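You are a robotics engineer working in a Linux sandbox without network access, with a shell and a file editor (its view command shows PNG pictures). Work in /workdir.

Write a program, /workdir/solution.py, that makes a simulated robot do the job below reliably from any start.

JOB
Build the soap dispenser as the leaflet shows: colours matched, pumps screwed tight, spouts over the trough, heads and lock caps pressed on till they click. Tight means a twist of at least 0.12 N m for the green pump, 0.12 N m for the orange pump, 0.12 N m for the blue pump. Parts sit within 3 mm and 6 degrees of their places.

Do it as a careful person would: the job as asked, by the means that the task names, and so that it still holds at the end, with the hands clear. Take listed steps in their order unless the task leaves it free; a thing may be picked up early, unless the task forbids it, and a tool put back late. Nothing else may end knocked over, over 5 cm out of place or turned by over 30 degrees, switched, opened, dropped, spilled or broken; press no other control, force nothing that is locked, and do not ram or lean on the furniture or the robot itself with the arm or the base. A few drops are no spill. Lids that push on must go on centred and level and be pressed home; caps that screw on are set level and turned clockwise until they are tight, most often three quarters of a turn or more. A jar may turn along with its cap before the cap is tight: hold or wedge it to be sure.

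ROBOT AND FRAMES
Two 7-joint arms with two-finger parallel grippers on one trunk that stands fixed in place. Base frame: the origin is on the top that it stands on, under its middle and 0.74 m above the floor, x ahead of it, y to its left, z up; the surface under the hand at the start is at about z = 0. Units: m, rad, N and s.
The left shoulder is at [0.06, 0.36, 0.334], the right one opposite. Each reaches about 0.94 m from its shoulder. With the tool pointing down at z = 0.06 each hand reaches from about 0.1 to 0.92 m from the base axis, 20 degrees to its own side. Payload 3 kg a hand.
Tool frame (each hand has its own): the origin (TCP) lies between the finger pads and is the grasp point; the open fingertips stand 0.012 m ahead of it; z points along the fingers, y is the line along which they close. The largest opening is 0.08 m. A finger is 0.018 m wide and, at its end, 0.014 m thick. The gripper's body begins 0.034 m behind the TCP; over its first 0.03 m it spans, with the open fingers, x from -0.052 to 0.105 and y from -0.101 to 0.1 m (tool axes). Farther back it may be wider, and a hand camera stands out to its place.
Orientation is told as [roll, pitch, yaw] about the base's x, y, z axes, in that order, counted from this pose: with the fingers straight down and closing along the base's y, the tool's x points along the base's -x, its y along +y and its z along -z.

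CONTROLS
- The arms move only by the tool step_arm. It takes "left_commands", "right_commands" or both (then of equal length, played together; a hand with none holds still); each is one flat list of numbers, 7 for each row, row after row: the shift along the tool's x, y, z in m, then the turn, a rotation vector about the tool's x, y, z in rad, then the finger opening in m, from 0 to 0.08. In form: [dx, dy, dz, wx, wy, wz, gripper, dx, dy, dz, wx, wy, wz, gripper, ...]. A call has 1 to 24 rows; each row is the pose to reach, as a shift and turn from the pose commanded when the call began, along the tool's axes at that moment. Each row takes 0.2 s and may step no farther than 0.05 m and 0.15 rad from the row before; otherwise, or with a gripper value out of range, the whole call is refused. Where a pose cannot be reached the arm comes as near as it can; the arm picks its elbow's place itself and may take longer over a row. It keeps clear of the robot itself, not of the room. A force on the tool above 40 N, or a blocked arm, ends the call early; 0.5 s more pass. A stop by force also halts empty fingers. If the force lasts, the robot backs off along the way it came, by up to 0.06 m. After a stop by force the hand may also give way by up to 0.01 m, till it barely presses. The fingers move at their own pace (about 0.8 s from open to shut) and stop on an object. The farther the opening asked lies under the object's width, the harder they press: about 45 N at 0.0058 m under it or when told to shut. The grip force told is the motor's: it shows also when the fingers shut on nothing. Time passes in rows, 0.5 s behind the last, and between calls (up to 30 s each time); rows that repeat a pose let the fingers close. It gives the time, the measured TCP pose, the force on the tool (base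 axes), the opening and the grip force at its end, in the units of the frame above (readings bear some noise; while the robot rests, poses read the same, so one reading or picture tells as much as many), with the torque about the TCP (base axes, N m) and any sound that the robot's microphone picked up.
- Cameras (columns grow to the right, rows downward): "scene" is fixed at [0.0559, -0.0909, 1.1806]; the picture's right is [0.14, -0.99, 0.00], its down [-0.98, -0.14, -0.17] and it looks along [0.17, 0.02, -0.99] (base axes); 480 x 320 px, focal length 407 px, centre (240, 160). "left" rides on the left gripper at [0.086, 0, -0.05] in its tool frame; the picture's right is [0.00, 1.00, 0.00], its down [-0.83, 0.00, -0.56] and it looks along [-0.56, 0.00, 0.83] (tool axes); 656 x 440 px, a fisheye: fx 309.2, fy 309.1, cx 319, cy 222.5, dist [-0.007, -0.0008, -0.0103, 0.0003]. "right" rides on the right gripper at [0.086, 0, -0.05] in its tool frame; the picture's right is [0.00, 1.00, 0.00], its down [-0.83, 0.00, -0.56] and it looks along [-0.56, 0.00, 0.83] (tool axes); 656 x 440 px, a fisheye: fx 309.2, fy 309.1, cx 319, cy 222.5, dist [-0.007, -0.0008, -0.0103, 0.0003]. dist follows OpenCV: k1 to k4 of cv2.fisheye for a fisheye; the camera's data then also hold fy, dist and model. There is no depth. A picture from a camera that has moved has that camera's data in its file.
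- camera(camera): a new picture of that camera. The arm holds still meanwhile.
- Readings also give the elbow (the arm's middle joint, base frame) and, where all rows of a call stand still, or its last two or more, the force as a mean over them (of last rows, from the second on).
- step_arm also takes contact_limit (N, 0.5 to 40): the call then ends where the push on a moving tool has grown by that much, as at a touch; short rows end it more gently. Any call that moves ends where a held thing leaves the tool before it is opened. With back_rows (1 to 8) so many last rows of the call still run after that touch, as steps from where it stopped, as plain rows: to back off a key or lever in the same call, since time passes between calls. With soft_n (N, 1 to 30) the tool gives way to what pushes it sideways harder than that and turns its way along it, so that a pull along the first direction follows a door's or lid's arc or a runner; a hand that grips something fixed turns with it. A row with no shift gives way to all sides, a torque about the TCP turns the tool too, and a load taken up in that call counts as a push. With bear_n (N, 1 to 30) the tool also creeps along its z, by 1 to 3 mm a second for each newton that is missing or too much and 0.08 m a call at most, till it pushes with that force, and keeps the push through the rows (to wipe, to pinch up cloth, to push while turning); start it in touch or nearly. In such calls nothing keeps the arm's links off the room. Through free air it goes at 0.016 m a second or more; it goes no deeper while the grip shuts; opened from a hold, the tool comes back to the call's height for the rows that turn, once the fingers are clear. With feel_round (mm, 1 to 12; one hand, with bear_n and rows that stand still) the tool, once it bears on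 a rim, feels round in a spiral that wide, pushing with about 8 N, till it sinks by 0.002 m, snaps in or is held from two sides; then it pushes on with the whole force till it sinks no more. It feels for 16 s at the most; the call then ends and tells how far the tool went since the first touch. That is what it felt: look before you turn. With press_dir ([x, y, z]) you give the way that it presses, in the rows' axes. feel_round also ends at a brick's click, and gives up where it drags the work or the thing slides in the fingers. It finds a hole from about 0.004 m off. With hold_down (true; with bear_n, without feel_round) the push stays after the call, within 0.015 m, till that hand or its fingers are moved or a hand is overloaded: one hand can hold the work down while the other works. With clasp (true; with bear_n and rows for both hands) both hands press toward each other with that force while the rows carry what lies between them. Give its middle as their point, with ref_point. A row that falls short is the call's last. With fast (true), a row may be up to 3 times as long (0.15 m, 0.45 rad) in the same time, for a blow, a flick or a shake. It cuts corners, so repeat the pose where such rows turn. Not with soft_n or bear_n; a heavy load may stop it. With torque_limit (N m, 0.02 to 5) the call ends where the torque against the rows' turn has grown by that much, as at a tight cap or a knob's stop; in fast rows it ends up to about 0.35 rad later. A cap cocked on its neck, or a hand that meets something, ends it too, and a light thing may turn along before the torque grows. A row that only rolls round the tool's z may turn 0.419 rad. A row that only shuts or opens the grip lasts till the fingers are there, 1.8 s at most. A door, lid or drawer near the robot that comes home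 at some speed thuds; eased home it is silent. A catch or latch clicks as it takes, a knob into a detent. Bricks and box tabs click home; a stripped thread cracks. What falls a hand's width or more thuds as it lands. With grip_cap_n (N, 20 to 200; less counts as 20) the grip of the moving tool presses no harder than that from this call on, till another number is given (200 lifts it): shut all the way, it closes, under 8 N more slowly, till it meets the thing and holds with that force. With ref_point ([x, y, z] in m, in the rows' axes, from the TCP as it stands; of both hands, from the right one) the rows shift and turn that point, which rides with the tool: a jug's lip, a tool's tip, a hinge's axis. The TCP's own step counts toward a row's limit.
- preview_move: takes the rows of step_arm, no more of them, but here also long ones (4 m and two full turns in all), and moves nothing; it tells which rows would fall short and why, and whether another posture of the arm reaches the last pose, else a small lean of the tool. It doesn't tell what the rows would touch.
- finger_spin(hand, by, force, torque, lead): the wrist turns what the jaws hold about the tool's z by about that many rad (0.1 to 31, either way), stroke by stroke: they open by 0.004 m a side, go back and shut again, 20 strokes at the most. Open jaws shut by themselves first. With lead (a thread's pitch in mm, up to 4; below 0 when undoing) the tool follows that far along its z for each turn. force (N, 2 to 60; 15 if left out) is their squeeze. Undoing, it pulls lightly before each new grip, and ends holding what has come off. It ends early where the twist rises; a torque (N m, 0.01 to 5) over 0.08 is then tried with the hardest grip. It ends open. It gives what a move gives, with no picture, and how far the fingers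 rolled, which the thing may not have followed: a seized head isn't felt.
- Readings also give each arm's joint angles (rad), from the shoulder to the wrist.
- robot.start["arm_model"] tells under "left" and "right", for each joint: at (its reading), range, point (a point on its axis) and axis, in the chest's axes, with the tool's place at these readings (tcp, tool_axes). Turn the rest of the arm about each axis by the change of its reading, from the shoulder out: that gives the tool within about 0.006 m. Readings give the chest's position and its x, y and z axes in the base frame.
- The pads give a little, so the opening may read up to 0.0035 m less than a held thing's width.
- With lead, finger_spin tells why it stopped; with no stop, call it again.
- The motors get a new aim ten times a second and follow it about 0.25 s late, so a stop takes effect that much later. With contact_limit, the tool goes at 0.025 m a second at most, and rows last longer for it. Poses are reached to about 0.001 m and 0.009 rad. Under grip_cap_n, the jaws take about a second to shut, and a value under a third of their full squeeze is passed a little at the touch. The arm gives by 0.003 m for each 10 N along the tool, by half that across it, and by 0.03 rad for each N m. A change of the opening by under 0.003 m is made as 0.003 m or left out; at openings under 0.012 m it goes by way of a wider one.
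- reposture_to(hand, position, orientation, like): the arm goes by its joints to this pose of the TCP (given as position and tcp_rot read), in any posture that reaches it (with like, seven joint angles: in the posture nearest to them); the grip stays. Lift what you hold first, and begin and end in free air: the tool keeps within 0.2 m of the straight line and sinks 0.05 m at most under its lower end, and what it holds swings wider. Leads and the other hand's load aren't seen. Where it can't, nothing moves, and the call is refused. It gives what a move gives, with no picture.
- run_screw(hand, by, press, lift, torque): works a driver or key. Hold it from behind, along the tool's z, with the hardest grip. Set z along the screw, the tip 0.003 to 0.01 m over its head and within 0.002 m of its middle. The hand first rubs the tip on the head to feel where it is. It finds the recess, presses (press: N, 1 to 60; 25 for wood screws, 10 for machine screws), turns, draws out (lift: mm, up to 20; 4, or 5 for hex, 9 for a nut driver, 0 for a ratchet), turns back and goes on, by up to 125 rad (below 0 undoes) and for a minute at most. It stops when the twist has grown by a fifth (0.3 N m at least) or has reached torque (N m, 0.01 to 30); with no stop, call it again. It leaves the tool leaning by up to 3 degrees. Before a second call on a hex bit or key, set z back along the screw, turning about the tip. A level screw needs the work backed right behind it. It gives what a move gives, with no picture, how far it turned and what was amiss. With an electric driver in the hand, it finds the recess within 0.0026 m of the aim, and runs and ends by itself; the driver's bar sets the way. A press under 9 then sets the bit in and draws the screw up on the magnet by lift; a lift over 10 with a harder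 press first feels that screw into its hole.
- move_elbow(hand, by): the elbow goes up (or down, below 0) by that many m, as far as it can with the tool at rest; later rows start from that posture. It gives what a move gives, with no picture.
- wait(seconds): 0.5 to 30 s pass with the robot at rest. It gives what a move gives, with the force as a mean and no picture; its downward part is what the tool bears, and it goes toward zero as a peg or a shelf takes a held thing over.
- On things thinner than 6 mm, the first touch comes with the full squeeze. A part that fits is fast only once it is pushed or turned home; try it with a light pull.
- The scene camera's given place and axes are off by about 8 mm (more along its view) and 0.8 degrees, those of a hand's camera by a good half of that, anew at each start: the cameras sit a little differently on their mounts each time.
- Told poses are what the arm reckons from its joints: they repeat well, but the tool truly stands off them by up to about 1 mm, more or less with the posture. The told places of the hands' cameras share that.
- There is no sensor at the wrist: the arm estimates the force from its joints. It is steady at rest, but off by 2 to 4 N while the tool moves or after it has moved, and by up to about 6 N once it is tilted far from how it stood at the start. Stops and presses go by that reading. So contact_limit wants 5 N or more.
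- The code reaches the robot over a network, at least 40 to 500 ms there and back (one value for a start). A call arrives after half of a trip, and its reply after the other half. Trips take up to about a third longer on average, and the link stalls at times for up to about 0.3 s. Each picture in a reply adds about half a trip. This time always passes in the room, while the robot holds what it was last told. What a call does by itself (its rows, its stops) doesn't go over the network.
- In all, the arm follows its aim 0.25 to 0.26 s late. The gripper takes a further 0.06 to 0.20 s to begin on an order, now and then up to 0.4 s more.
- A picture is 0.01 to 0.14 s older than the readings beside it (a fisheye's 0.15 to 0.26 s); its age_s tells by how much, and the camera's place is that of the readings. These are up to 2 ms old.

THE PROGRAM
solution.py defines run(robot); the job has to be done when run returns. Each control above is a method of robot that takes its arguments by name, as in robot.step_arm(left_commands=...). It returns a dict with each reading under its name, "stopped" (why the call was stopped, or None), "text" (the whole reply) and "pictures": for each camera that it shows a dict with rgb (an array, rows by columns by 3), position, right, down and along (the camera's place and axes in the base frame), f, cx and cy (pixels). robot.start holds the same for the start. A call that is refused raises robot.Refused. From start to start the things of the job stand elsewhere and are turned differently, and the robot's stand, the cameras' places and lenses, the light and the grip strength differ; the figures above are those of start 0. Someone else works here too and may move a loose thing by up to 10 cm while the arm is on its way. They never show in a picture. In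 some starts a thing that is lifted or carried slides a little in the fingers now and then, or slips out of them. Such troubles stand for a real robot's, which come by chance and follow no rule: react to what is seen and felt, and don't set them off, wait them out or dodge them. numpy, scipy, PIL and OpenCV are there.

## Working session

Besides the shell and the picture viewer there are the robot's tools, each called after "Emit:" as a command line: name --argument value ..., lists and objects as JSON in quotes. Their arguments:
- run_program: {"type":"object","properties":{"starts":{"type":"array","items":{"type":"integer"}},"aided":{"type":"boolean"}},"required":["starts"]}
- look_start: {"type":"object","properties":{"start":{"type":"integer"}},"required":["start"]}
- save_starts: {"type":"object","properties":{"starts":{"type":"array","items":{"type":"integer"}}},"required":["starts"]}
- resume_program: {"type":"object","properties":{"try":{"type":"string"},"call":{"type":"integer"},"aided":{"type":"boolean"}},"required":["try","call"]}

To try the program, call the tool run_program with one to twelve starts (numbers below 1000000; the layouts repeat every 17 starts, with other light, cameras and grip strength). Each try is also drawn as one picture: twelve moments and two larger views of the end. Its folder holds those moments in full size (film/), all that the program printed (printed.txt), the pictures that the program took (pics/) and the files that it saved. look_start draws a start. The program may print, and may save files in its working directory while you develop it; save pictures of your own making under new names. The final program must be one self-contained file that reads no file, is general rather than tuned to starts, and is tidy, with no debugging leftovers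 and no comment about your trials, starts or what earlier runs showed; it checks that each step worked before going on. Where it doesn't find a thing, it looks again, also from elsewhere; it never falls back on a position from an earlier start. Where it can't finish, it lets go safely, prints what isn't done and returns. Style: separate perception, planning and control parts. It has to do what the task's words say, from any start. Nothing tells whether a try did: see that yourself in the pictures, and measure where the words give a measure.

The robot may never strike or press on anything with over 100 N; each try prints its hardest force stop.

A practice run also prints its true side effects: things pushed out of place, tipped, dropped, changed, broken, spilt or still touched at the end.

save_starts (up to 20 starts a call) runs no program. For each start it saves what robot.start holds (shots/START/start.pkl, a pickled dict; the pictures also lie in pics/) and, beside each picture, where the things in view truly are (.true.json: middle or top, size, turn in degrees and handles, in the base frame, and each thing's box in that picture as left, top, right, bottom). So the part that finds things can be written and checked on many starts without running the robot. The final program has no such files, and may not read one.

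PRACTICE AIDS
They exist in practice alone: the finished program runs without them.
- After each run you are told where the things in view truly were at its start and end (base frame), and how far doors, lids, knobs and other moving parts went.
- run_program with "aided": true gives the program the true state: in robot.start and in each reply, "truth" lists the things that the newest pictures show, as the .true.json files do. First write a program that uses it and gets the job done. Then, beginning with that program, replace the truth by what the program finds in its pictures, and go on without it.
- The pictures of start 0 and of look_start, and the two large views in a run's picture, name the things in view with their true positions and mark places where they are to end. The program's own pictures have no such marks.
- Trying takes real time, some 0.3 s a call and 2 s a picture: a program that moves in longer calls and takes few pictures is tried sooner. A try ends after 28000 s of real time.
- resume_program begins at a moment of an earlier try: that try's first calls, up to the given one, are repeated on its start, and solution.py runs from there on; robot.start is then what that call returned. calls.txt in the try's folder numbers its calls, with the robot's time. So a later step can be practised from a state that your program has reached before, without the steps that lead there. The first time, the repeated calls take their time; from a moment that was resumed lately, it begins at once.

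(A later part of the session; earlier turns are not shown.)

```bash
cd /workdir && cat src/f_find.py
```

```text
# ======================================================================================
# Perception: finding things on the table
# ======================================================================================

LIKELY = 0.38   # support from which a thing counts as being where it was thought to be


def table_tint(views):
    """The commonest tint that the views show on the table in front of the robot."""
    points = np.stack(np.meshgrid(np.arange(0.1, 0.6, 0.004), np.arange(-0.45, 0.45, 0.004), [0.0]), -1).reshape(-1, 3)
    tints = np.vstack([sample(view.raw_tint, pixels)[sample(view.clear, pixels) > 0.99]
                       for view in views for pixels in [view.project(points)]])
    tint = np.median(tints, 0)
    for radius in (0.1, 0.06, 0.04, 0.03, 0.03):
        tint = tints[np.linalg.norm(tints - tint, axis=1) < radius].mean(0)
    return tint


def top_heights(kind, place, cells):
    """Height of a thing's top over each of the table's points; minus infinity beside the thing."""
    eye, local = np.r_[place[:2, 3], 50], inverse(place)
    rays = unit(np.c_[cells.reshape(-1, 2), np.zeros(cells.size // 2)] - eye)
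    depths = kind.shape.cast(apply(local, eye), rays @ local[:3, :3].T)[0]
    return (eye[2] + depths * rays[:, 2]).reshape(cells.shape[:-1])


class Survey:
    """What several views show of a part of the table, laid on level planes and seen from above."""

    CELL = 2.5 * MM
    LAYER = 3 * MM

    def __init__(self, views, low=(-0.15, -0.95), high=(0.85, 1.05)):
        self.views = views
        self.classes = [view.classes() for view in views]
        self.cells = np.stack(np.meshgrid(*(np.arange(a, b, self.CELL) for a, b in zip(low, high)), indexing="ij"), -1)
        self.layers = {}
        self.known = []
        self.seated = []

    def erase(self, boxes, tints):
        """Takes out of the views what is explained by boxes with these tints."""
        corners = boxes.grown(2 * MM).corners()
        for view, classes in zip(self.views, self.classes):
            mask = np.zeros(classes.shape[:2], np.uint8)
            for box in corners:
                if view.within(view.project(box), -60).any():
                    seams = view.project(np.linspace(box[:, None], box, 3).reshape(-1, 3))
                    cv2.fillConvexPoly(mask, cv2.convexHull(seams.round().astype(np.int32)), 1)
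            mask = cv2.dilate(mask, np.ones((3, 3))) > 0
            erased = classes[mask] * np.isin(CLASSES, tints)
            classes[mask] -= erased
            classes[mask, -1] += erased.sum(1, dtype=np.uint8)
        self.layers.clear()

    def window(self, point, reach):
        """The part of the survey that lies round a point."""
        window = copy.copy(self)
        steps = np.arange(-reach, reach, self.CELL)
        window.cells, window.layers = point[:2] + np.stack(np.meshgrid(steps, steps, indexing="ij"), -1), {}
        return window

    def know(self, things):
        for thing in things:
            self.erase(thing.hull, [thing.tint, "grey", "glare"] + ["wood"] * (thing.tint == "orange"))
            self.known.append(thing)

    def layer(self, height):
        """For each tint, the share of the views that show it at each point of the plane. Near views count more."""
        height = round(height / self.LAYER) * self.LAYER
        if height not in self.layers:
            points = np.dstack([self.cells, np.full(self.cells.shape[:2], height)]).astype(np.float32)
            shown = 0
            for view, classes in zip(self.views, self.classes):
                rays = apply(inverse(view.pose).astype(np.float32), points)
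                pixels, weight = view.pixels(rays).astype(np.float32), np.sum(rays ** 2, -1, keepdims=True) ** -1.5
                shown += weight / 255 * cv2.remap(classes, pixels, None, cv2.INTER_LINEAR)
            self.layers[height] = dict(zip(CLASSES, np.moveaxis(shown / (shown[..., :-1].sum(-1, keepdims=True) + 0.3), -1, 0)))
        return self.layers[height]

    def table(self):
        """Where the table ends: its least and its greatest x and y."""
        shown = self.layer(0)["table"] > 0.6
        xs, ys = self.cells[:, 0, 0], self.cells[0, :, 1]
        ends = []
        for places, shares, low in ((xs, shown[:, abs(ys) < 0.5].mean(1), 0), (ys, shown[(xs > 0.1) & (xs < 0.7)].mean(0), -0.4)):
            bare = places[shares < 0.08]
            ends.append((bare[bare < low].max(initial=places[0]), bare[bare > 0.45].min(initial=places[-1])))
        return np.transpose(ends)

    def matches(self, thing, rest, count=2, yaws=None):
        """The poses at which the footprint of the thing, resting so, best matches its tint; each with its score."""
        kind = thing.kind
        low, high = kind.shape.outline.at(rest).bounds()
        reach = math.hypot(*np.maximum(-low[0], high[0])[:2])
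        half = math.ceil(reach / self.CELL) + 6
        steps = self.CELL * np.arange(-3 * half, 3 * half + 1) / 3
        tops = top_heights(kind, rest, np.stack(np.meshgrid(steps, steps, indexing="ij"), -1))
        level = apply(rest, (0, 0, kind.level * MM))[2]
        inside = (tops > -MM) & (tops < level + 65 * MM)
        away = ndimage.distance_transform_edt(~inside) * self.CELL / 3
        around = (away > 2 * MM) & (away < 11 * MM) & np.isinf(tops)
        template = cv2.blur(9 * (inside / inside.sum() - around / around.sum()), (3, 3))

        layer = self.layer(level)
        evidence = np.maximum(layer[thing.tint] + 0.7 * layer["glare"] - layer["table"], 0)
        if yaws is None:
            period = 2 * math.pi / (1 if tilt_of(rest) else kind.turns)
            yaws = [0] if kind.turns == ROUND else np.arange(0, period, max(3 * MM / reach, 0.03))
        best, best_yaw = np.full(evidence.shape, -1.0, np.float32), np.zeros(evidence.shape)
        for yaw in yaws:
            turn = cv2.getRotationMatrix2D((3 * half, 3 * half), math.degrees(yaw), 1)
            scores = cv2.filter2D(evidence, -1, cv2.warpAffine(template, turn, template.shape)[::3, ::3],
                                  borderType=cv2.BORDER_CONSTANT)
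            best_yaw[scores > best] = yaw
            best = np.maximum(best, scores)
        peaks = np.argwhere((best == ndimage.maximum_filter(best, 9)) & (best > 0.08))
        peaks = sorted(map(tuple, peaks), key=lambda peak: -best[peak])[:count]
        return [(float(best[peak]), planar(*self.cells[peak], 0, best_yaw[peak]) @ rest) for peak in peaks]

    def shows(self, thing, place):
        """The share of the thing's tint along its middle line, were it at the place."""
        low, high = thing.kind.shape.outline.bounds()
        points = apply(place, np.linspace((0.8 * low[0, 0], 0, 0), (0.8 * high[0, 0], 0, 0), 12))
        layer = self.layer(place[2, 3] + thing.kind.level * MM)[thing.tint]
        return ndimage.map_coordinates(layer, ((points[:, :2] - self.cells[0, 0]) / self.CELL).T, order=1).mean()

    def nearest(self, place, count=4):
        """The views that show a place best."""
        point = apply(place, [(0, 0, 0.01)])
        views = [view for view in self.views if view.within(view.project(point))[0] and not view.hidden(point, self.known)[0]]
        return sorted(views, key=lambda view: distance(view.pose, place))[:count] or self.views[:1]

    def fit(self, thing, place, shift=3):
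        return fit_resting(thing, place, self.nearest(place), shift, self.known, self.seated if thing.kind is STAND else ())

    def find(self, thing):
        """The likeliest fit of the thing anywhere in the survey, or None."""
        matches = [match for rest in thing.kind.rests for match in self.matches(thing, rest, 5)]
        belief, best = 0.0, None
        for score, place in sorted(matches, key=lambda match: -match[0]):
            for twin in thing.kind.twins if 0.5 * math.sqrt(score) > belief else ():
                found = self.fit(thing, upright(place) @ planar(yaw=twin) @ inverse(upright(place)) @ place)
                if math.sqrt(score) * found.weight ** 2 > belief:
                    belief, best = math.sqrt(score) * found.weight ** 2, found
        return best

    def tumbled(self, thing):
        """The pose, turned any way, with the most of the thing's tint in it and the least beside it. Bred from random poses."""
        layers = [self.layer(height) for height in np.arange(0, CLUTTER + 0.03, self.LAYER)]
        volume = np.dstack([(layer[thing.tint] - layer["table"]) / (1 + layer["known"]) for layer in layers])
        origin, voxel = np.r_[self.cells[0, 0], 0], np.array([self.CELL, self.CELL, self.LAYER])
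        middle = thing.kind.shape.outline.poses[0]
        edges = apply(inverse(middle), RANDOM.permutation(thing.kind.shape.points)[:70])
        outward = np.sign(edges) * (np.abs(edges) > thing.kind.shape.outline.halves - 3 * MM)
        body = np.vstack([edges - 1.5 * MM * outward, edges + 6 * MM * outward])
        weights = np.r_[np.ones(len(edges)), -0.6 * outward.any(1)] / len(edges)
        odds = np.maximum(volume, 0.001).ravel().astype(float) ** 4
        centres = origin + voxel * np.transpose(np.unravel_index(RANDOM.choice(len(odds), 12000, p=odds / odds.sum()), volume.shape))
        turns = (Rotation.from_rotvec(RANDOM.uniform(-math.pi, math.pi, (12000, 1)) * (0, 0, 1))
                 * Rotation.from_rotvec(RANDOM.normal(size=(12000, 3)) * RANDOM.uniform(0, 1, (12000, 1)) * (1.6, 0.6, 0)))
        for step in MM * np.array([8, 6, 5, 4, 3, 2, 1.5, 1, 0.7, 0]):
            points = centres[:, None] + body @ turns.as_matrix().swapaxes(1, 2)
            fill = ndimage.map_coordinates(volume, ((points - origin) / voxel).T, order=1, mode="nearest").T @ weights
            lowest = points[:, :len(edges), 2].min(1)
            parents = np.repeat(np.argsort(np.maximum(-50 * lowest, np.minimum(5 * lowest, 0.1)) - fill)[:150], 30)
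            steps = step * RANDOM.normal(size=(len(parents), 6)) * RANDOM.uniform(0, 1, (len(parents), 1))
            centres = centres[parents] + steps[:, :3]
            turns = turns[parents] * Rotation.from_rotvec(steps[:, 3:] / levers(thing))
        return pose(centres[0], turns[0].as_rotvec()) @ inverse(middle)


def upright(place):
    return planar(*place[:3, 3], yaw_of(place))


def levers(thing):
    """How far the thing reaches out from each of its three axes."""
    halves = thing.kind.shape.outline.halves[0]
    return np.maximum(np.roll(halves, 1), np.roll(halves, 2))


def turned_over(thing, place, turn):
    """The pose turned about the thing's middle."""
    middle = thing.kind.shape.outline.poses[0]
    return place @ middle @ pose(turn=turn) @ inverse(middle)


def lettering(place, views, scenery):
    """How much whiter a plate at the place is where its lettering belongs than where it would be upside down."""
    total = 0.0
    for view in views:
        face = math.copysign(2 * MM, apply(inverse(place), view.pose[:3, 3])[1])
        rows = [apply(place, np.linspace((-0.016, face, z), (0.016, face, z), 24)) for z in (0.0107, 0.0217)]
        tints = [sample(view.raw_tint, view.project(row)) - view.camera.table_tint - TINTS["grey"] for row in rows]
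        shown = ~view.hidden(rows[0], scenery) & ~view.hidden(rows[1], scenery)
        total += np.sum((np.linalg.norm(tints[0], axis=1) - np.linalg.norm(tints[1], axis=1))[shown])
    return total


def right_way_up(thing, place, views, scenery):
    """The pose itself, or for a fallen plate its twin if the lettering says so."""
    if thing.kind is PLATE and tilt_of(place) > 0.2 and lettering(place, views, scenery) < 0:
        return turned_over(thing, place, (0, math.pi, 0))
    return place


def fit_resting(thing, place, views, shift, scenery, riders=()):
    """Fit of a thing that may be off by that many millimetres. Its height and tilt are known, unless it lies askew."""
    turns = np.degrees(shift * MM / levers(thing)) + 0.2
    if thing.askew:
        return fit(thing, place, views, spread(shift, shift, shift, *turns), scenery, place @ thing.kind.shape.outline.poses[0])
    yaw = 0 if thing.kind.turns == ROUND else turns.min()
    found = fit(thing, place, views, spread(shift, shift, 0.5, 0, 0, yaw), scenery, upright(place), riders)
    return replace(found, pose=raised(found.pose, place[2, 3] - found.pose[2, 3]))


def survey_of(world, views):
    """A survey of the table without the robot and the leaflet."""
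    survey = Survey(views, world.table[0] + 0.025, world.table[1] - 0.025)
    survey.erase(ROBOT_FEET, ["grey", "glare"])
    survey.seated = world.seated
    if world.leaflet.pose is not None:
        survey.erase(world.leaflet.hull.grown(np.array([15, 8, 3]) * MM), CLASSES[1:])
        survey.known.append(world.leaflet)
    return survey


def fit_leaflet(world, place, views):
    for shift in (10, 4):
        place = fit(world.leaflet, place, views, spread(shift, shift, 0.5, 0.3, 0.2, shift / 6), [], upright(place)).pose
    return place


def find_leaflet(world, views):
    """The leaflet leans at the back of the table and faces the robot."""
    matches = survey_of(world, views).matches(world.leaflet, LEAFLET.rests[0], 1, np.radians(np.arange(-160, -20, 2)))
    return fit_leaflet(world, matches[0][1], views) if matches else None


def find_fallen(world, survey, part):
    """Where a part lies that has fallen: anywhere in one of its usual ways, or askew near the place where it fell."""
    tumbled = survey.window(part.pose[:3, 3], 0.12 + levers(part).max()).tumbled(part)
    plain = survey.find(replace(part, askew=False))
    guesses = [turned_over(part, tumbled, (quarter * math.pi / 2, 0, 0)) for quarter in range(4)]
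    guesses += [part.pose, world.goal(part)] + ([plain.pose] if plain else [])
    found = max((survey.fit(part, guess, shift) for guess in guesses for shift in (2, 5)), key=lambda fitted: fitted.weight)
    for shift in (4, 3, 2, 1):
        found = max(found, survey.fit(part, found.pose, shift), key=lambda fitted: fitted.weight)
    if part.kind in (BAR, PLATE) and found.pose[2, 2] < -0.3:
        found.pose = turned_over(part, found.pose, (math.pi, 0, 0))
    if plain and plain.weight > found.weight - 0.07:
        found, part.askew = plain, False
    return found


def find_again(world, survey, thing):
    """Where a thing is now: at its last known place if the views bear that out, or else where it matches best."""
    if thing.askew:
        return find_fallen(world, survey, thing)
    if thing.kind is PLATE and world.holder.pose is not None:
        slot = max((world.holder.pose @ slot for slot in HOLDER_SLOTS), key=lambda slot: survey.shows(thing, slot))
        if survey.shows(thing, slot) > 0.3:
            return Fit(slot, 1.0, 0)
    if thing.kind is HOLDER and thing.pose is None:
        def plates_in(strip):
            return sum(survey.shows(plate, strip @ slot) for plate in world.of_kind(PLATE) for slot in HOLDER_SLOTS)

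        strips = [place for _, place in survey.matches(thing, np.eye(4))]
        return survey.fit(thing, max(strips, key=plates_in)) if strips else None
    options = [] if thing.pose is None else [survey.fit(thing, thing.pose)]
    if not options or options[0].support < thing.kind.sure + 0.1:
        options.append(survey.find(thing))
    return max(filter(None, options), key=lambda found: found.support, default=None)


def sits(world, part, place):
    """Whether a part at the place is in its seat, if not yet pressed or screwed home."""
    goal = raised(world.goal(part, place), part.kind.proud / 2)
    corners = part.kind.shape.outline.corners()[0]
    off = apply(place, corners) - apply(goal, corners)
    return math.hypot(*off.mean(0)[:2]) < 3 * MM and np.abs(off[:, 2]).max() < part.kind.proud / 2 + 2.8 * MM


def carrier_of(world, part):
    """The fixture on which a part rests, if any."""
    if world.stand.pose is not None and sits(world, part, part.pose):
        return world.stand
    carrier = {PLATE: world.holder, PUMP: world.rack, HEAD: world.board, BAR: world.cradle}.get(part.kind)
    if carrier and carrier.pose is not None and part.pose[2, 3] > 4 * MM:
        return carrier if carrier.kind.shape.outline.at(carrier.pose).gaps_to_points(part.pose[None, :3, 3]).min() < 5 * MM else None
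    return None


def locate(world, views):
    """Finds all that is not seated, big things first. Returns the things about which the views leave doubt."""
    if world.leaflet.pose is not None:
        world.leaflet.pose = fit_leaflet(world, world.leaflet.pose, views)
    survey, doubtful = survey_of(world, views), []
    things = [thing for kind in (STAND, BAR, BOTTLE, PUMP, TROUGH, RACK, HOLDER, BOARD, PLATE, HEAD, CAP)
              for thing in world.of_kind(kind) if not thing.seated and not thing.in_hand]
    for thing in sorted(things, key=lambda thing: thing.askew):
        found = find_again(world, survey, thing)
        if found is None or found.support < thing.kind.sure:
            doubtful.append(thing)
        if found:
            world.move(thing, right_way_up(thing, found.pose, survey.nearest(found.pose), survey.known))
            survey.know([thing] + survey.seated * (thing is world.stand))
    bar = world.part(BAR)
    if bar.loose and not bar.askew and bar.pose[2, 3] > 6 * MM:
        world.cradle.pose = planar(*bar.pose[:2, 3], 0, yaw_of(bar.pose))
    for part in world.parts:
        if part.loose:
            part.on = None if part in doubtful else carrier_of(world, part)
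            if part.seated:
                part.pose, part.askew = world.goal(part, part.pose), False
    return doubtful


def relocate_stand(world, views):
    """Finds the stand near its last known place. Tells whether the views leave no doubt."""
    survey = survey_of(world, views).window(world.stand.pose[:3, 3], 0.28)
    survey.know(world.besides(world.stand, world.leaflet, *world.seated))
    found = find_again(world, survey, world.stand)
    if found.support > STAND.sure + 0.1:
        world.move(world.stand, found.pose)
    return found.support > STAND.sure + 0.1


# ======================================================================================
# Perception: close looks while at work
# ======================================================================================

def confirm(world, thing, views, shift):
    """Corrects the pose of a thing that may be off by some millimetres. Tells whether the views show it there."""
    riders = world.seated if thing is world.stand else []
    found = fit_resting(thing, thing.pose, views, shift, world.besides(thing, *riders), riders)
    there = found.support > LIKELY and distance(found.pose, thing.pose) < 10 * MM
    if there:
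        world.move(thing, found.pose)
    return there


def sighted(world, thing, views):
    """Like confirm, for a thing that was last seen from afar."""
    return confirm(world, thing, views, 3) and confirm(world, thing, views, 1)


def fit_head(head, views, scenery):
    """A head rests level or nods on its spout. Gives its pose and whether it nods."""
    def fitted(rest, askew):
        place = planar(*head.pose[:2, 3], 0, yaw_of(head.pose)) @ rest
        for some, shift in ((views[:1], 3), (views[:1], 1), (views, 1)):
            found = fit_resting(replace(head, askew=askew), place, some, shift, scenery)
            place = found.pose
        return found

    level = max((fitted(rest, False) for rest in HEAD.rests if rest is not NODDING), key=lambda found: found.support)
    nodding = fitted(NODDING, True)
    return (nodding.pose, True) if nodding.support > level.support + 0.1 else (level.pose, False)


def examine(world, part, views):
    """Settles how a part lies that is about to be taken. Tells whether it is still there in the last of the views."""
    scenery = world.besides(part)
    if fit_resting(part, part.pose, views[-1:], 1, scenery).support < LIKELY / 2:
        return False
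    if part.kind is HEAD and tilt_of(part.pose) < 0.6:
        part.pose, part.askew = fit_head(part, views, scenery)
    part.pose = right_way_up(part, part.pose, views, scenery)
    return confirm(world, part, views, 1)


def fit_in_hand(world, part, held, view):
    """The part's pose in the tool's frame: about where it was, unless the view clearly shows that it has slid."""
    pivot = upright(view.tool @ planar(yaw=math.pi / 2)) @ planar(yaw=math.pi / 2)
    place, give, blur = view.tool @ held, spread(*part.kind.give), spread(0.5, 0.4, 0.4, 0.4, 0.6, 0.6)
    steady, slid = (fit(part, place, [view], play, world.things, pivot) for play in (blur, np.maximum(blur, give)))
    scan = EdgeScan(part, steady.pose, view, world.things, 2)
    moves = np.sum(scan.pull * (apply(slid.pose @ inverse(steady.pose), scan.points) - scan.points), 1)
    found = slid if slid.support > steady.support + 0.08 and np.sum(np.abs(moves) > 3) > 2 else steady
    move = inverse(pivot) @ found.pose @ inverse(place) @ pivot
    move = pose(*np.split(np.r_[move[:3, 3], turn_of(move)] * (give > 0), 2))
    return replace(found, pose=inverse(view.tool) @ pivot @ move @ inverse(pivot) @ place)


def fit_in_seat(world, part, view):
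    """The fit of a part that should be in its seat, or None if the view does not show it there."""
    tilts = np.degrees(1.5 * MM / levers(part))
    found = fit(part, raised(part.pose, part.kind.proud / 2), [view], spread(0.7, 0.7, 2.5, *tilts[:2], 0.3), world.besides(part))
    return found if found.support > LIKELY and sits(world, part, found.pose) else None
```

```bash
cd /workdir && sed -n 1,270p src/g_plan.py
```

```text
# ======================================================================================
# Planning: free space, postures, paths and transfers
# ======================================================================================

# Balls that cover the arm: link, centre in the link's frame, radius (mm).
BALLS = np.array([
    (0, 0, 0, 25, 88), (0, 0, 0, 70, 88), (0, 0, 0, 140, 74), (1, 0, 0, -130, 65), (1, 0, -30, -60, 65),
    (1, 0, -70, 0, 64), (1, 0, 0, 0, 64), (2, 0, 0, 70, 64), (2, 0, -60, 35, 62), (2, 0, -120, 0, 62),
    (2, 0, -180, 0, 62), (3, 0, 0, -90, 60), (3, 40, 25, -45, 58), (3, 83, 55, 0, 58), (4, 0, 0, 0, 58),
    (4, 0, 0, 55, 58), (4, -40, 45, 25, 58), (4, -83, 95, 0, 60), (5, 0, 0, -230, 60), (5, 0, 40, -180, 50),
    (5, 0, 75, -130, 38), (5, 0, 85, -75, 40), (5, 0, 80, 0, 54), (5, 0, 30, 0, 54), (6, 0, 0, 0, 54),
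    (6, 45, 0, 0, 50), (6, 88, 35, 0, 50), (6, 88, -12, 0, 50), (7, 0, 0, 70, 48)])
BALL_LINKS, BALL_CENTRES, BALL_RADII = BALLS[:, 0], MM * BALLS[:, 1:4], MM * BALLS[:, 4]
TRUNK_BALLS, MOVING_BALLS, WRIST_BALLS, ARM_BALLS = slice(0, 10), slice(5, None), slice(20, None), slice(0, 21)

# The plates of the arms, and the foot and the pole of the scene camera.
ROBOT_FITTINGS = Boxes.spanning(
    [((-0.095, 0.08), (side * 0.265, side * 0.455), (0, 0.025)) for side in (-1, 1)]
    + [((-0.045, 0.045), (-0.045, 0.045), (0, 0.06)), ((-0.06, 0.035), (-0.035, 0.035), (0, 0.092)),
       ((-0.1, 0.076), (-0.028, 0.028), (0.09, 0.111)), ((-0.2, 0.022), (-0.028, 0.028), (0.1, 0.3)),
       ((-0.25, 0), (-0.035, 0.035), (0.3, 1.2))])
ROBOT_FEET = Boxes.joined([ROBOT_FITTINGS, Boxes.spanning([((-0.03, 0.13), (side * 0.285, side * 0.435), (0, 0.1)) for side in (-1, 1)])])

FINGER_GAP = 0.0008     # least room at work: for the fingers,
PALM_GAP = 0.0025       # for the rest of the hand,
LINK_GAP = 0.02         # and for the arm
SELF_GAP = 0.011        # between the parts of one arm
OTHER_GAP = 0.03        # between the two arms
TRAVEL_GAP = 0.025      # room wanted round the hand and its load on the way
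JOINT_SLACK = 0.05
AGILITY = 0.035
PARK = np.array([0, -0.55, 0, -1.75, 0, 1.2, math.pi / 4])
PEER = np.array([0, -0.4, 0, -1.9, 0, 0.95, math.pi / 4])
DOWNWARD = 0.6          # pitch of the tool at which its camera looks straight down


def ball_centres(frames):
    links = frames[..., BALL_LINKS, :3, :]
    return (links[..., :3] @ BALL_CENTRES[:, :, None])[..., 0] + links[..., 3]


def ball_gap(centres, radii, other_centres, other_radii):
    apart = np.linalg.norm(centres[..., :, None, :] - other_centres[..., None, :, :], axis=-1)
    return (apart - radii[:, None] - other_radii).min((-1, -2))


def arm_balls(postures):
    """Centres and radii of the balls that cover both arms."""
    return np.vstack([np.c_[ball_centres(ARMS[hand].frames(postures[hand])), BALL_RADII] for hand in HANDS])


def walls(ahead, left):
    return Boxes.spanning([((ahead, 2), (-2, 2), (0, 2)), ((-2, 2), (left, 2), (0, 2))])


def blanket(height, beyond=-2):
    """A layer that stands for whatever may be on the table."""
    return Boxes.spanning([((beyond, 2), (-2, 2), (-1, height))])


class Space:
    """The free space of one arm among the given things, above the given height and beside the other arm."""

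    def __init__(self, world, hand, things, above=0.0, other_posture=PARK):
        self.arm = ARMS[hand]
        self.posture = world.postures[hand]
        frames = ARMS[OTHER[hand]].frames(other_posture)
        self.other_centres = ball_centres(frames)
        room = [blanket(above), ROBOT_FITTINGS, world.room, hand_boxes(WIDEST).at(frames[-1]).grown(0.01)]
        self.obstacles = Boxes.joined(room + [thing.hull for thing in things])

    def gap(self, boxes, tools, enough=TRAVEL_GAP):
        """Room round boxes that ride with the tool, at each of the tool's poses."""
        return boxes.at(np.asarray(tools)).gaps_to(self.obstacles, enough).min(-1)

    def lets_work(self, tools, opening):
        return self.gap(PALM, tools, 0.01).min() > PALM_GAP and self.gap(fingers(opening), tools, 0.003).min() > FINGER_GAP

    def arm_gap(self, frames, boxes):
        """Room to spare round the links, and between the parts of the robot."""
        centres = ball_centres(frames)
        moving, radii = centres[..., MOVING_BALLS, :], BALL_RADII[MOVING_BALLS]
        low, high = self.obstacles.bounds()
        cloud, margin = moving.reshape(-1, len(radii), 3), radii[:, None] + LINK_GAP + 0.03
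        within = (low[:, None] < cloud.max(0) + margin) & (high[:, None] > cloud.min(0) - margin)
        near = self.obstacles[within.all(2).any(1)]
        to_room = (near.gaps_to_points(moving).min(-1, initial=1) - radii).min(-1) - LINK_GAP
        hand = boxes.at(frames[..., -1, :, :])
        to_hand = (hand.gaps_to_points(centres[..., ARM_BALLS, :]).min(-1) - BALL_RADII[ARM_BALLS]).min(-1) - SELF_GAP
        to_trunk = ball_gap(centres[..., WRIST_BALLS, :], BALL_RADII[WRIST_BALLS], centres[..., TRUNK_BALLS, :], BALL_RADII[TRUNK_BALLS])
        other_radii = BALL_RADII + np.where(BALL_LINKS > 0, OTHER_GAP, SELF_GAP)
        to_other = np.minimum((hand.gaps_to_points(self.other_centres).min(-1) - other_radii).min(-1),
                              ball_gap(moving, radii, self.other_centres, other_radii))
        return np.minimum.reduce([to_room, to_hand, to_trunk - SELF_GAP, to_other])

    def strain(self, postures):
        """How awkward the postures are: near a joint's limit, stretched out, folded up or twisted."""
        slack = np.maximum(self.arm.slack(postures), 0.01)
        stretch, fold = np.maximum(postures[..., 3] + 1.5, 0), np.maximum(-2.8 - postures[..., 3], 0)
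        return 0.04 / slack + 1.2 * stretch ** 2 + 8 * fold + 0.08 * postures[..., 2] ** 2 + 0.08 * postures[..., 4] ** 2

    def course(self, tools, boxes=PALM, postures=None):
        """The easiest way for the arm to carry the tool through the poses: its cost and its posture at each."""
        tools = densely(tools)
        postures = self.arm.postures(tools[0]) if postures is None else postures
        postures = postures[self.arm.slack(postures) > JOINT_SLACK]
        postures = postures[np.argsort(self.strain(postures))]
        tracks = postures[::max(1, len(postures) // 40), None]
        for tool in tools[1:]:
            if len(tracks):
                postures, reached = self.arm.follow(tracks[:, -1], tool)
                good = reached & (self.arm.slack(postures) > JOINT_SLACK) & (postures[:, 3] < -0.55)
                good &= np.abs(postures - tracks[:, -1]).max(1) < 0.5
                tracks = np.concatenate([tracks, postures[:, None]], 1)[good]
        costs = self.strain(tracks).max(1) + 0.05 * np.abs(tracks[:, -1] - self.posture).max(1)
        best = None
        for first in range(0, len(tracks), 8):
            some = np.argsort(costs)[first:first + 8]
            if best and costs[some[0]] > best[0]:
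                break
            frames = self.arm.frames(tracks[some])
            for index, gap, agility in zip(some, self.arm_gap(frames, boxes).min(1), self.arm.agility(frames).min(1)):
                cost = costs[index] + 15 * max(0, 0.03 - gap) + 30 * max(0, 2 * AGILITY - agility)
                if gap > 0 and agility > AGILITY and (not best or cost < best[0]):
                    best = cost, tracks[index]
        return best

    def detours(self, goal):
        """Random postures through which a path may lead: beside the straight way, and with the tool near its ends."""
        ends = np.array([self.posture, goal])
        vias = ends[0] + RANDOM.uniform(-0.3, 1.3, (250, 1)).clip(0, 1) * (ends[1] - ends[0])
        vias += RANDOM.uniform(0, 1, (250, 1)) * (PARK - vias) * (0.3, 1, 0.5, 1, 0.5, 1, 0.1)
        vias += RANDOM.uniform(0, 0.4, (250, 1)) * RANDOM.normal(size=(250, 7))
        joint_steps = np.linalg.pinv(self.arm.jacobian(self.arm.frames(ends)), 0.03)[..., :3]
        near_ends = ends[:, None] + RANDOM.normal((0, 0, 0.05), 0.08, (2, 40, 3)) @ joint_steps.swapaxes(1, 2)
        vias = np.vstack([vias, *near_ends])
        return vias[self.arm.slack(vias) > 0.08]

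    def path(self, goal, boxes):
        """Postures that lead by straight joint moves from the present one to the goal, or None."""
        ends = self.arm.frames(np.array([self.posture, goal]))
        end_gaps = self.gap(boxes, ends[:, -1])
        end_gaps -= 0.3 * np.abs(end_gaps) + 0.001
        link_gap = min(0, self.arm_gap(ends, boxes).min() - 0.002)
        agility = min(AGILITY, 0.7 * self.arm.agility(ends).min())

        def free(postures):
            frames = self.arm.frames(postures)
            away = np.linalg.norm(frames[:, None, -1, :3, 3] - ends[:, -1, :3, 3], axis=2)
            wanted = np.minimum((end_gaps + 0.1 * away).min(1), TRAVEL_GAP - 0.001)
            return ((self.gap(boxes, frames[:, -1]) > wanted) & (self.arm_gap(frames, boxes) > link_gap)
                    & (self.arm.agility(frames) > agility))

        @functools.cache
        def linked(i, j):
            count = 2 + int(np.abs(nodes[i] - nodes[j]).sum() / 0.04)
            postures = np.linspace(nodes[i], nodes[j], count)
            return free(postures[count // 8::max(1, count // 4)]).all() and free(postures).all()

        nodes = np.array([self.posture, goal])
        if linked(0, 1):
            return [goal]
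        vias = self.detours(goal)
        nodes = np.vstack([nodes, vias[free(vias)]])
        lengths = np.linalg.norm(nodes[:, None] - nodes, axis=2) + 0.3
        for _ in range(700):
            total, before = csgraph.dijkstra(lengths, indices=0, return_predecessors=True)
            if np.isinf(total[1]):
                break
            route = [1]
            while route[0]:
                route.insert(0, before[route[0]])
            blocked = next((step for step in zip(route, route[1:]) if not linked(*sorted(step))), None)
            if blocked is None:
                return list(nodes[route[1:]])
            lengths[blocked] = lengths[blocked[::-1]] = 0
        return None


def densely(tools, step=0.02, turn=0.2):
    """The poses with more between them, on straight lines."""
    dense = [tools[0]]
    for a, b in zip(tools, tools[1:]):
        count = math.ceil(max(distance(a, b) / step, angle_between(a, b) / turn, 0.01))
        dense += between(a, b, np.arange(1, count + 1) / count)
    return dense


def hand_boxes(opening, part=None, held=None):
    """Boxes round the hand and round the part that it holds, in the tool's frame."""
    return Boxes.joined([PALM, fingers(opening)] + ([part.kind.shape.hull.at(held)] if part else []))


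@dataclass
class Load:
    """A part in a hand."""
    part: Thing
    grip: Grip
    held: np.ndarray        # the part's pose in the tool's frame
    origin: np.ndarray      # where it was taken from


@dataclass
class Visit:
    """How the hand comes to a part's place: the tool's poses from there outward, and the posture at the last."""
    place: np.ndarray
    tools: list
    posture: np.ndarray
    cost: float
    short: float = 0.0      # the part is let go that far over its place


@dataclass
class Transfer:
    """One carry of a part, to its seat or to a free spot of the table."""
    part: Thing
    hand: str
    grip: Grip
    take: Visit
    leave: Visit = None
    seats: bool = False

    @property
    def cost(self):
        return self.grip.cost + self.take.cost + (self.leave.cost if self.leave else 0)


def ways_out(tool, rise, boxes):
    """Ways from a working pose into free air, with their costs: straight up, on along the fingers, over the clutter."""
    clear = raised(tool, rise + 0.006)
    back = -tool[:3, 2]
    steps = ((0.04, 0), (0, 0.04), (0.07, 0), (0.1, 0), (0.14, 0), (0.02, 0))
    for index, (along, up) in enumerate(steps):
        bend = shifted(clear, along * back + (0, 0, up))
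        lacking = max(0, CLUTTER + TRAVEL_GAP - boxes.at(bend).bounds()[0][:, 2].min())
        for rest in sorted({lacking, lacking + 0.04, lacking / 2, 0}):
            yield 0.02 * index + 4 * abs(rest - lacking), [tool, clear, bend, raised(bend, rest)]


def visit(space, part, places, held, opening, rise):
    """The best visit to one of the places, for a part that lies at held in the tool's frame."""
    loaded = hand_boxes(opening, part, held)
    outer = Boxes.joined([loaded, fingers(WIDEST)])
    load = part.kind.shape.hull.at(held)
    working = np.array(places) @ inverse(held)
    palm_gaps, finger_gaps = space.gap(PALM, working, 0.015), space.gap(fingers(opening), working, 0.003)
    crowding = 25 * (0.015 - palm_gaps) + 100 * (0.003 - finger_gaps)
    fitting = np.flatnonzero((palm_gaps > PALM_GAP) & (finger_gaps > FINGER_GAP))
    reached = [(crowding[index] + course[0], index) for index in fitting for course in [space.course([working[index]], loaded)] if course]
    best = None
    for least, index in sorted(reached)[:6]:
        if best and least + 0.15 > best.cost:
            break
        costs, ways = zip(*ways_out(working[index], rise, outer))
        rooms = space.gap(outer, [way[-1] for way in ways])
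        costs = costs + 40 * (TRAVEL_GAP - rooms) + crowding[index]
        for cost, room, tools in sorted(zip(costs, rooms, ways), key=lambda option: option[0]):
            if best and cost > best.cost:
                break
            if room > 0.008 and space.lets_work(densely(tools, 0.01), opening):
                course = space.gap(load, densely(tools[1:], 0.01)[1:], 0.003).min() > 0.001 and space.course(tools, loaded)
                if course:
                    if not best or cost + course[0] < best.cost:
                        best = Visit(places[index], tools, course[1][-1], cost + course[0])
                    break
    return best


def spaces_among(world, things):
    return {hand: Space(world, hand, things) for hand in HANDS}
```

```bash
cd /workdir && sed -n 271,520p src/g_plan.py
```

```text
def taking(space, part, start, grip):
    """The best visit that takes the part at start with this grip, or None."""
    held = inverse(grip.tool)
    if (space.arm.hand, grip) in part.failed or PALM.gaps_to(part.kind.shape.hull.at(held), 0.01).min() < PALM_GAP:
        return None
    places = [place @ grip.tool @ planar(y=grip.drag) @ held for place in alike(part, start)]
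    return visit(space, part, places, held, grip.open, part.kind.lift)


def takes(spaces, part, start, grips):
    """The ways to take the part at start, the plainest grips first."""
    for grip, hand in itertools.product(sorted(grips, key=lambda grip: grip.cost), HANDS):
        take = taking(spaces[hand], part, start, grip)
        if take:
            yield Transfer(part, hand, grip, take)


def varied(grip, turn, rough):
    """A grip near the given one. A rough one may also be askew and off centre."""
    spare = min(abs(grip.drag) + 0.003, (WIDEST - grip.width - 0.008) / 2)
    rise, shift, tilt, yaw, drag = RANDOM.uniform(-1, 1, 5) * (0.002, 0.004, 0.11, 0.13 * rough, 0.005 * rough)
    tool = turn @ planar(yaw=yaw) @ raised(grip.tool, rise) @ pose((shift, 0, 0), (0, tilt, 0))
    return Grip(tool, grip.width, max(grip.cost, ROUGH * rough), np.clip(grip.drag + drag, -spare, spare))


def odd_grips(spaces, part, place, rough):
    """For a cramped place: the roomiest of many grips that lie between the usual ones."""
    feet = arm_balls({hand: PARK for hand in HANDS})[np.tile(BALL_LINKS == 0, 2)]
    space, fitting, rated = spaces[HANDS[0]], [], []
    for usual in part.kind.grips if rough else part.kind.fine_grips:
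        odd = [varied(usual, turn, rough) for turn in part.kind.symmetries * (240 // part.kind.turns)]
        tools = np.array([place @ grip.tool @ planar(y=grip.drag) for grip in odd])
        rooms = np.minimum.reduce([(PALM.at(tools).gaps_to_points(feet[:, :3]).min(-1) - feet[:, 3]).min(-1) - SELF_GAP,
                                   space.gap(PALM, tools) - PALM_GAP, 4 * (space.gap(fingers(usual.open), tools) - FINGER_GAP)])
        fitting += [(rooms[index], odd[index], tools[index]) for index in np.flatnonzero(rooms > 0)[:40]]
    for index, space in itertools.product(RANDOM.permutation(len(fitting))[:400], spaces.values()):
        room, grip, tool = fitting[index]
        postures = space.arm.postures(tool, 40)
        postures = postures[space.arm.slack(postures) > JOINT_SLACK]
        if len(postures):
            rated.append((min(room, space.arm_gap(space.arm.frames(postures), PALM).max()), grip))
    return list(dict.fromkeys(grip for room, grip in sorted(rated, key=lambda option: -option[0]) if room > 0))[:30]


def leaving(space, part, place, grip, held, rise):
    """The best visit that leaves the part at the place, or a little over it where the fingers need the room."""
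    for short in sorted({0, part.kind.fall}):
        leave = visit(space, part, alike(part, raised(place, short)), held, grip.open, max(rise - short, 0.004))
        if leave:
            return replace(leave, place=raised(leave.place, -short), short=short)
    return None


class Seating:
    """The ways to carry a part to its seat in one grip, among the given things."""

    def __init__(self, world, part, things):
        self.part, self.goal, self.spaces = part, world.goal(part), spaces_among(world, things)
        self.leave = functools.cache(self._leave)

    def _leave(self, hand, grip):
        return leaving(self.spaces[hand], self.part, self.goal, grip, inverse(grip.tool), self.part.kind.entry)

    def _reached_with(self, grips):
        return any((hand, grip) not in self.part.failed and self.leave(hand, grip) for grip in grips for hand in HANDS)

    def grips(self):
        """The grips worth trying: the usual ones, or odd ones where those do not reach the seat; none if it is shut off."""
        grips = self.part.kind.fine_grips
        if not self._reached_with(grips):
            grips = odd_grips(self.spaces, self.part, raised(self.goal, self.part.kind.fall), False)
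        return sorted(grips, key=lambda grip: grip.cost) if self._reached_with(grips) else []

    def cheapest(self, start):
        """The cheapest way from start, or None."""
        best = None
        for grip, hand in itertools.product(self.grips, HANDS):
            if best and grip.cost + 0.2 > best.cost:
                break
            take = self.leave(hand, grip) and taking(self.spaces[hand], self.part, start, grip)
            way = take and Transfer(self.part, hand, grip, take, self.leave(hand, grip), True)
            if way and (not best or way.cost < best.cost):
                best = way
        return best


def easiest_takes(world, part, things, count, grips=None):
    ways = itertools.islice(takes(spaces_among(world, things), part, part.pose, grips or part.kind.grips), count)
    return sorted(ways, key=lambda way: way.cost)


def ease(world, part, things):
    return min([way.cost for way in easiest_takes(world, part, things, 2)], default=np.inf)


def at_its_turn(world, part):
    """The other things as they will stand once all parts before this one are seated."""
    earlier = world.parts[:world.parts.index(part)]
    return [replace(other, pose=world.goal(other)) for other in earlier] + world.besides(part, *earlier)


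def free_spots(world, part, hand):
    """Places on the table for the part, far from everything else and handy for the hand; the best first."""
    low, high = np.maximum(world.table[0] + 0.15, (0.14, -0.75)), np.minimum(world.table[1] - 0.15, (0.62, 0.75))
    yaws = np.arange(0, 2 * math.pi / part.kind.turns, math.pi / 4)
    spots = np.array([planar(x, y, 0, yaw) for x in np.arange(low[0], high[0], 0.04)
                      for y in np.arange(low[1], high[1], 0.04) for yaw in yaws])
    column = part.kind.shape.outline.grown(np.array([0, 0, 0.1]))
    others = Boxes.joined([ROBOT_FEET] + [thing.hull for thing in world.besides(part)])
    room = column.at(spots).gaps_to(others, 0.12)[:, 0]
    reach = np.linalg.norm(spots[:, :2, 3] - ARMS[hand].base[:2, 3], axis=1)
    onward = np.linalg.norm(spots[:, :2, 3] - world.stand.pose[:2, 3], axis=1)
    costs = 4 * np.maximum(np.abs(reach - 0.45) - 0.12, 0) + onward - 12 * room
    chosen = []
    for index in np.argsort(costs):
        if room[index] > 0.03 and all(distance(spots[index], spot) + 0.1 * angle_between(spots[index], spot) > 0.07 for spot in chosen):
            chosen.append(spots[index])
            yield spots[index]
            if len(chosen) == 12:
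                return


def spot_visit(space, world, seating, grip, held, limit=np.inf):
    """A visit to a free spot from which the part can be seated for less than the limit, or None.

    A plate that cannot be stood up in this grip is laid flat, so that another grip can.
    """
    part = seating.part
    spots = list(free_spots(world, part, space.arm.hand))
    turns = [np.eye(4)] + [planar(yaw=yaw) @ FLAT for yaw in (0, math.pi) if part.kind is PLATE]
    for turn, spot in itertools.product(turns, spots):
        leave = leaving(space, part, spot @ turn, grip, held, 0)
        if leave and leave.cost < 2.5:
            onward = seating.cheapest(leave.place)
            if (onward.cost < limit if onward else np.isinf(limit) and can_stand_up(seating, leave.place)):
                return leave
    return None


def can_stand_up(seating, place):
    return tilt_of(place) > 1 and any(way.take.cost < 2 for way in takes(seating.spaces, seating.part, place, RIGHTING))


def relay(world, part, limit=np.inf, grips=None):
    """A way to bring the part out into the open, or None."""
    others, seating = world.besides(part), Seating(world, part, at_its_turn(world, part))
    for way in easiest_takes(world, part, others, 12, grips)[:4] if part.kind is not PUMP and seating.grips else ():
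        way.leave = spot_visit(Space(world, way.hand, others), world, seating, way.grip, inverse(way.grip.tool), limit)
        if way.leave:
            return way
    return None


def hemmed_in(world, part):
    """A way to bring a part out into the open that none of the usual grips can take, or None."""
    odd = odd_grips(spaces_among(world, world.besides(part)), part, part.pose, True)
    return relay(world, part, grips=odd) if odd else None


def near(thing, other, reach):
    return thing.kind.shape.outline.at(thing.pose).gaps_to(other.kind.shape.outline.at(other.pose), reach)[0] < reach


def next_transfer(world, part):
    """The next carry on the way to seating the part, or None.

    A later part that the growing dispenser would shut in is fetched out first. A part that cannot go to its seat
    in one grip is set down in the open. If no hand can get at it or at its seat, a neighbour is.
    """
    loose = [other for other in world.parts if other is not part and other.loose]
    for other in loose:
        if near(other, world.stand, 0.12):
            later = ease(world, other, at_its_turn(world, other))
            now = ease(world, other, world.besides(other)) if later > 2 else later
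            way = hemmed_in(world, other) if np.isinf(now) else later > now + 1.5 and relay(world, other)
            if way:
                return way
    seating = Seating(world, part, world.besides(part))
    way = seating.cheapest(part.pose)
    if way and way.cost < way.take.cost + ROUGH:
        return way
    way = relay(world, part, way.cost - way.take.cost - 1 if way else np.inf) or way
    cramped = part if seating.grips else replace(part, pose=seating.goal)
    neighbours = sorted((other for other in loose if near(other, cramped, 0.1)), key=lambda other: distance(other.pose, cramped.pose))
    return way or next(filter(None, (relay(world, other) for other in neighbours)), None) or hemmed_in(world, part)


def placing(world, hand, load, seats):
    """Where a load goes: to its seat if that is wanted and can be done, or else to a free spot, or back."""
    space, part, grip, held = Space(world, hand, world.things), load.part, load.grip, load.held
    seat = seats and not grip.rough and leaving(space, part, world.goal(part), grip, held, part.kind.entry)
    leave = (seat or spot_visit(space, world, Seating(world, part, at_its_turn(world, part)), grip, held)
             or leaving(space, part, load.origin, grip, held, part.kind.lift))
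    return Transfer(part, hand, grip, None, leave, bool(seat))


@dataclass
class Stance:
    """How a hand works straight down on a seated part: the tool's poses from there upward, and its sweep to each side."""
    hand: str
    tools: list
    posture: np.ndarray
    sweep: float


def stance(world, part, height, opening, sweeps):
    """The easiest stance with the tool that high over the part's seat, or None."""
    best, boxes = (np.inf, None), hand_boxes(opening)
    for hand, space in spaces_among(world, world.besides(part)).items():
        for sweep, yaw in itertools.product(sweeps, np.radians(np.arange(0, 360, 30))):
            tool = world.goal(part) @ planar(z=height, yaw=yaw) @ TOOL_DOWN
            tools = [tool @ planar(yaw=sweep), tool @ planar(yaw=-sweep), tool @ planar(z=-0.06)]
            course = space.lets_work(densely(tools), opening) and space.course(tools, boxes)
            cost = course and course[0] + 2 * (sweeps[0] - sweep) - 100 * space.gap(fingers(opening), densely(tools), 0.008).min()
            if course and cost < best[0]:
                best = cost, Stance(hand, [tool, tools[-1]], course[1][-1], sweep)
    return best[1]


def sight(point, away, yaw, pitch, mount):
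    """The tool's pose at which its camera looks at the point from that far."""
    tool = planar(yaw=yaw) @ pose(turn=(0, pitch, 0)) @ TOOL_DOWN
    return shifted(tool, point - apply(tool @ mount, (0, 0, away)))


def vantages(world, hands, point, distances, count):
    """Hands and postures that show the point from as many different sides as possible, in a handy order."""
    options = []
    for hand in hands:
        space, boxes, mount = Space(world, hand.name, world.things, CLUTTER + 0.015), hand.boxes, hand.camera.mount
        for yaw, pitch in itertools.product(np.radians(np.arange(-135, 181, 45) + RANDOM.uniform(-15, 15)), (0, DOWNWARD)):
            for away in distances:
                tool = sight(point, away, yaw, pitch, mount)
                course = space.gap(boxes, [tool])[0] >= TRAVEL_GAP and space.course([tool], boxes)
                if course:
                    options.append((course[0] + 3 * away, hand.name, course[1][-1], tool @ mount))
                    break
    chosen = []
    while options and len(chosen) < count:
        novelty = [min([angle_between(eye, other[3]) + 4 * distance(eye, other[3]) for other in chosen], default=0) - cost
                   for cost, _, _, eye in options]
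        chosen.append(options.pop(np.argmax(novelty)))
    return [(hand, posture) for _, hand, posture, _ in sorted(chosen, key=lambda option: (option[1], option[2][6]))]
```

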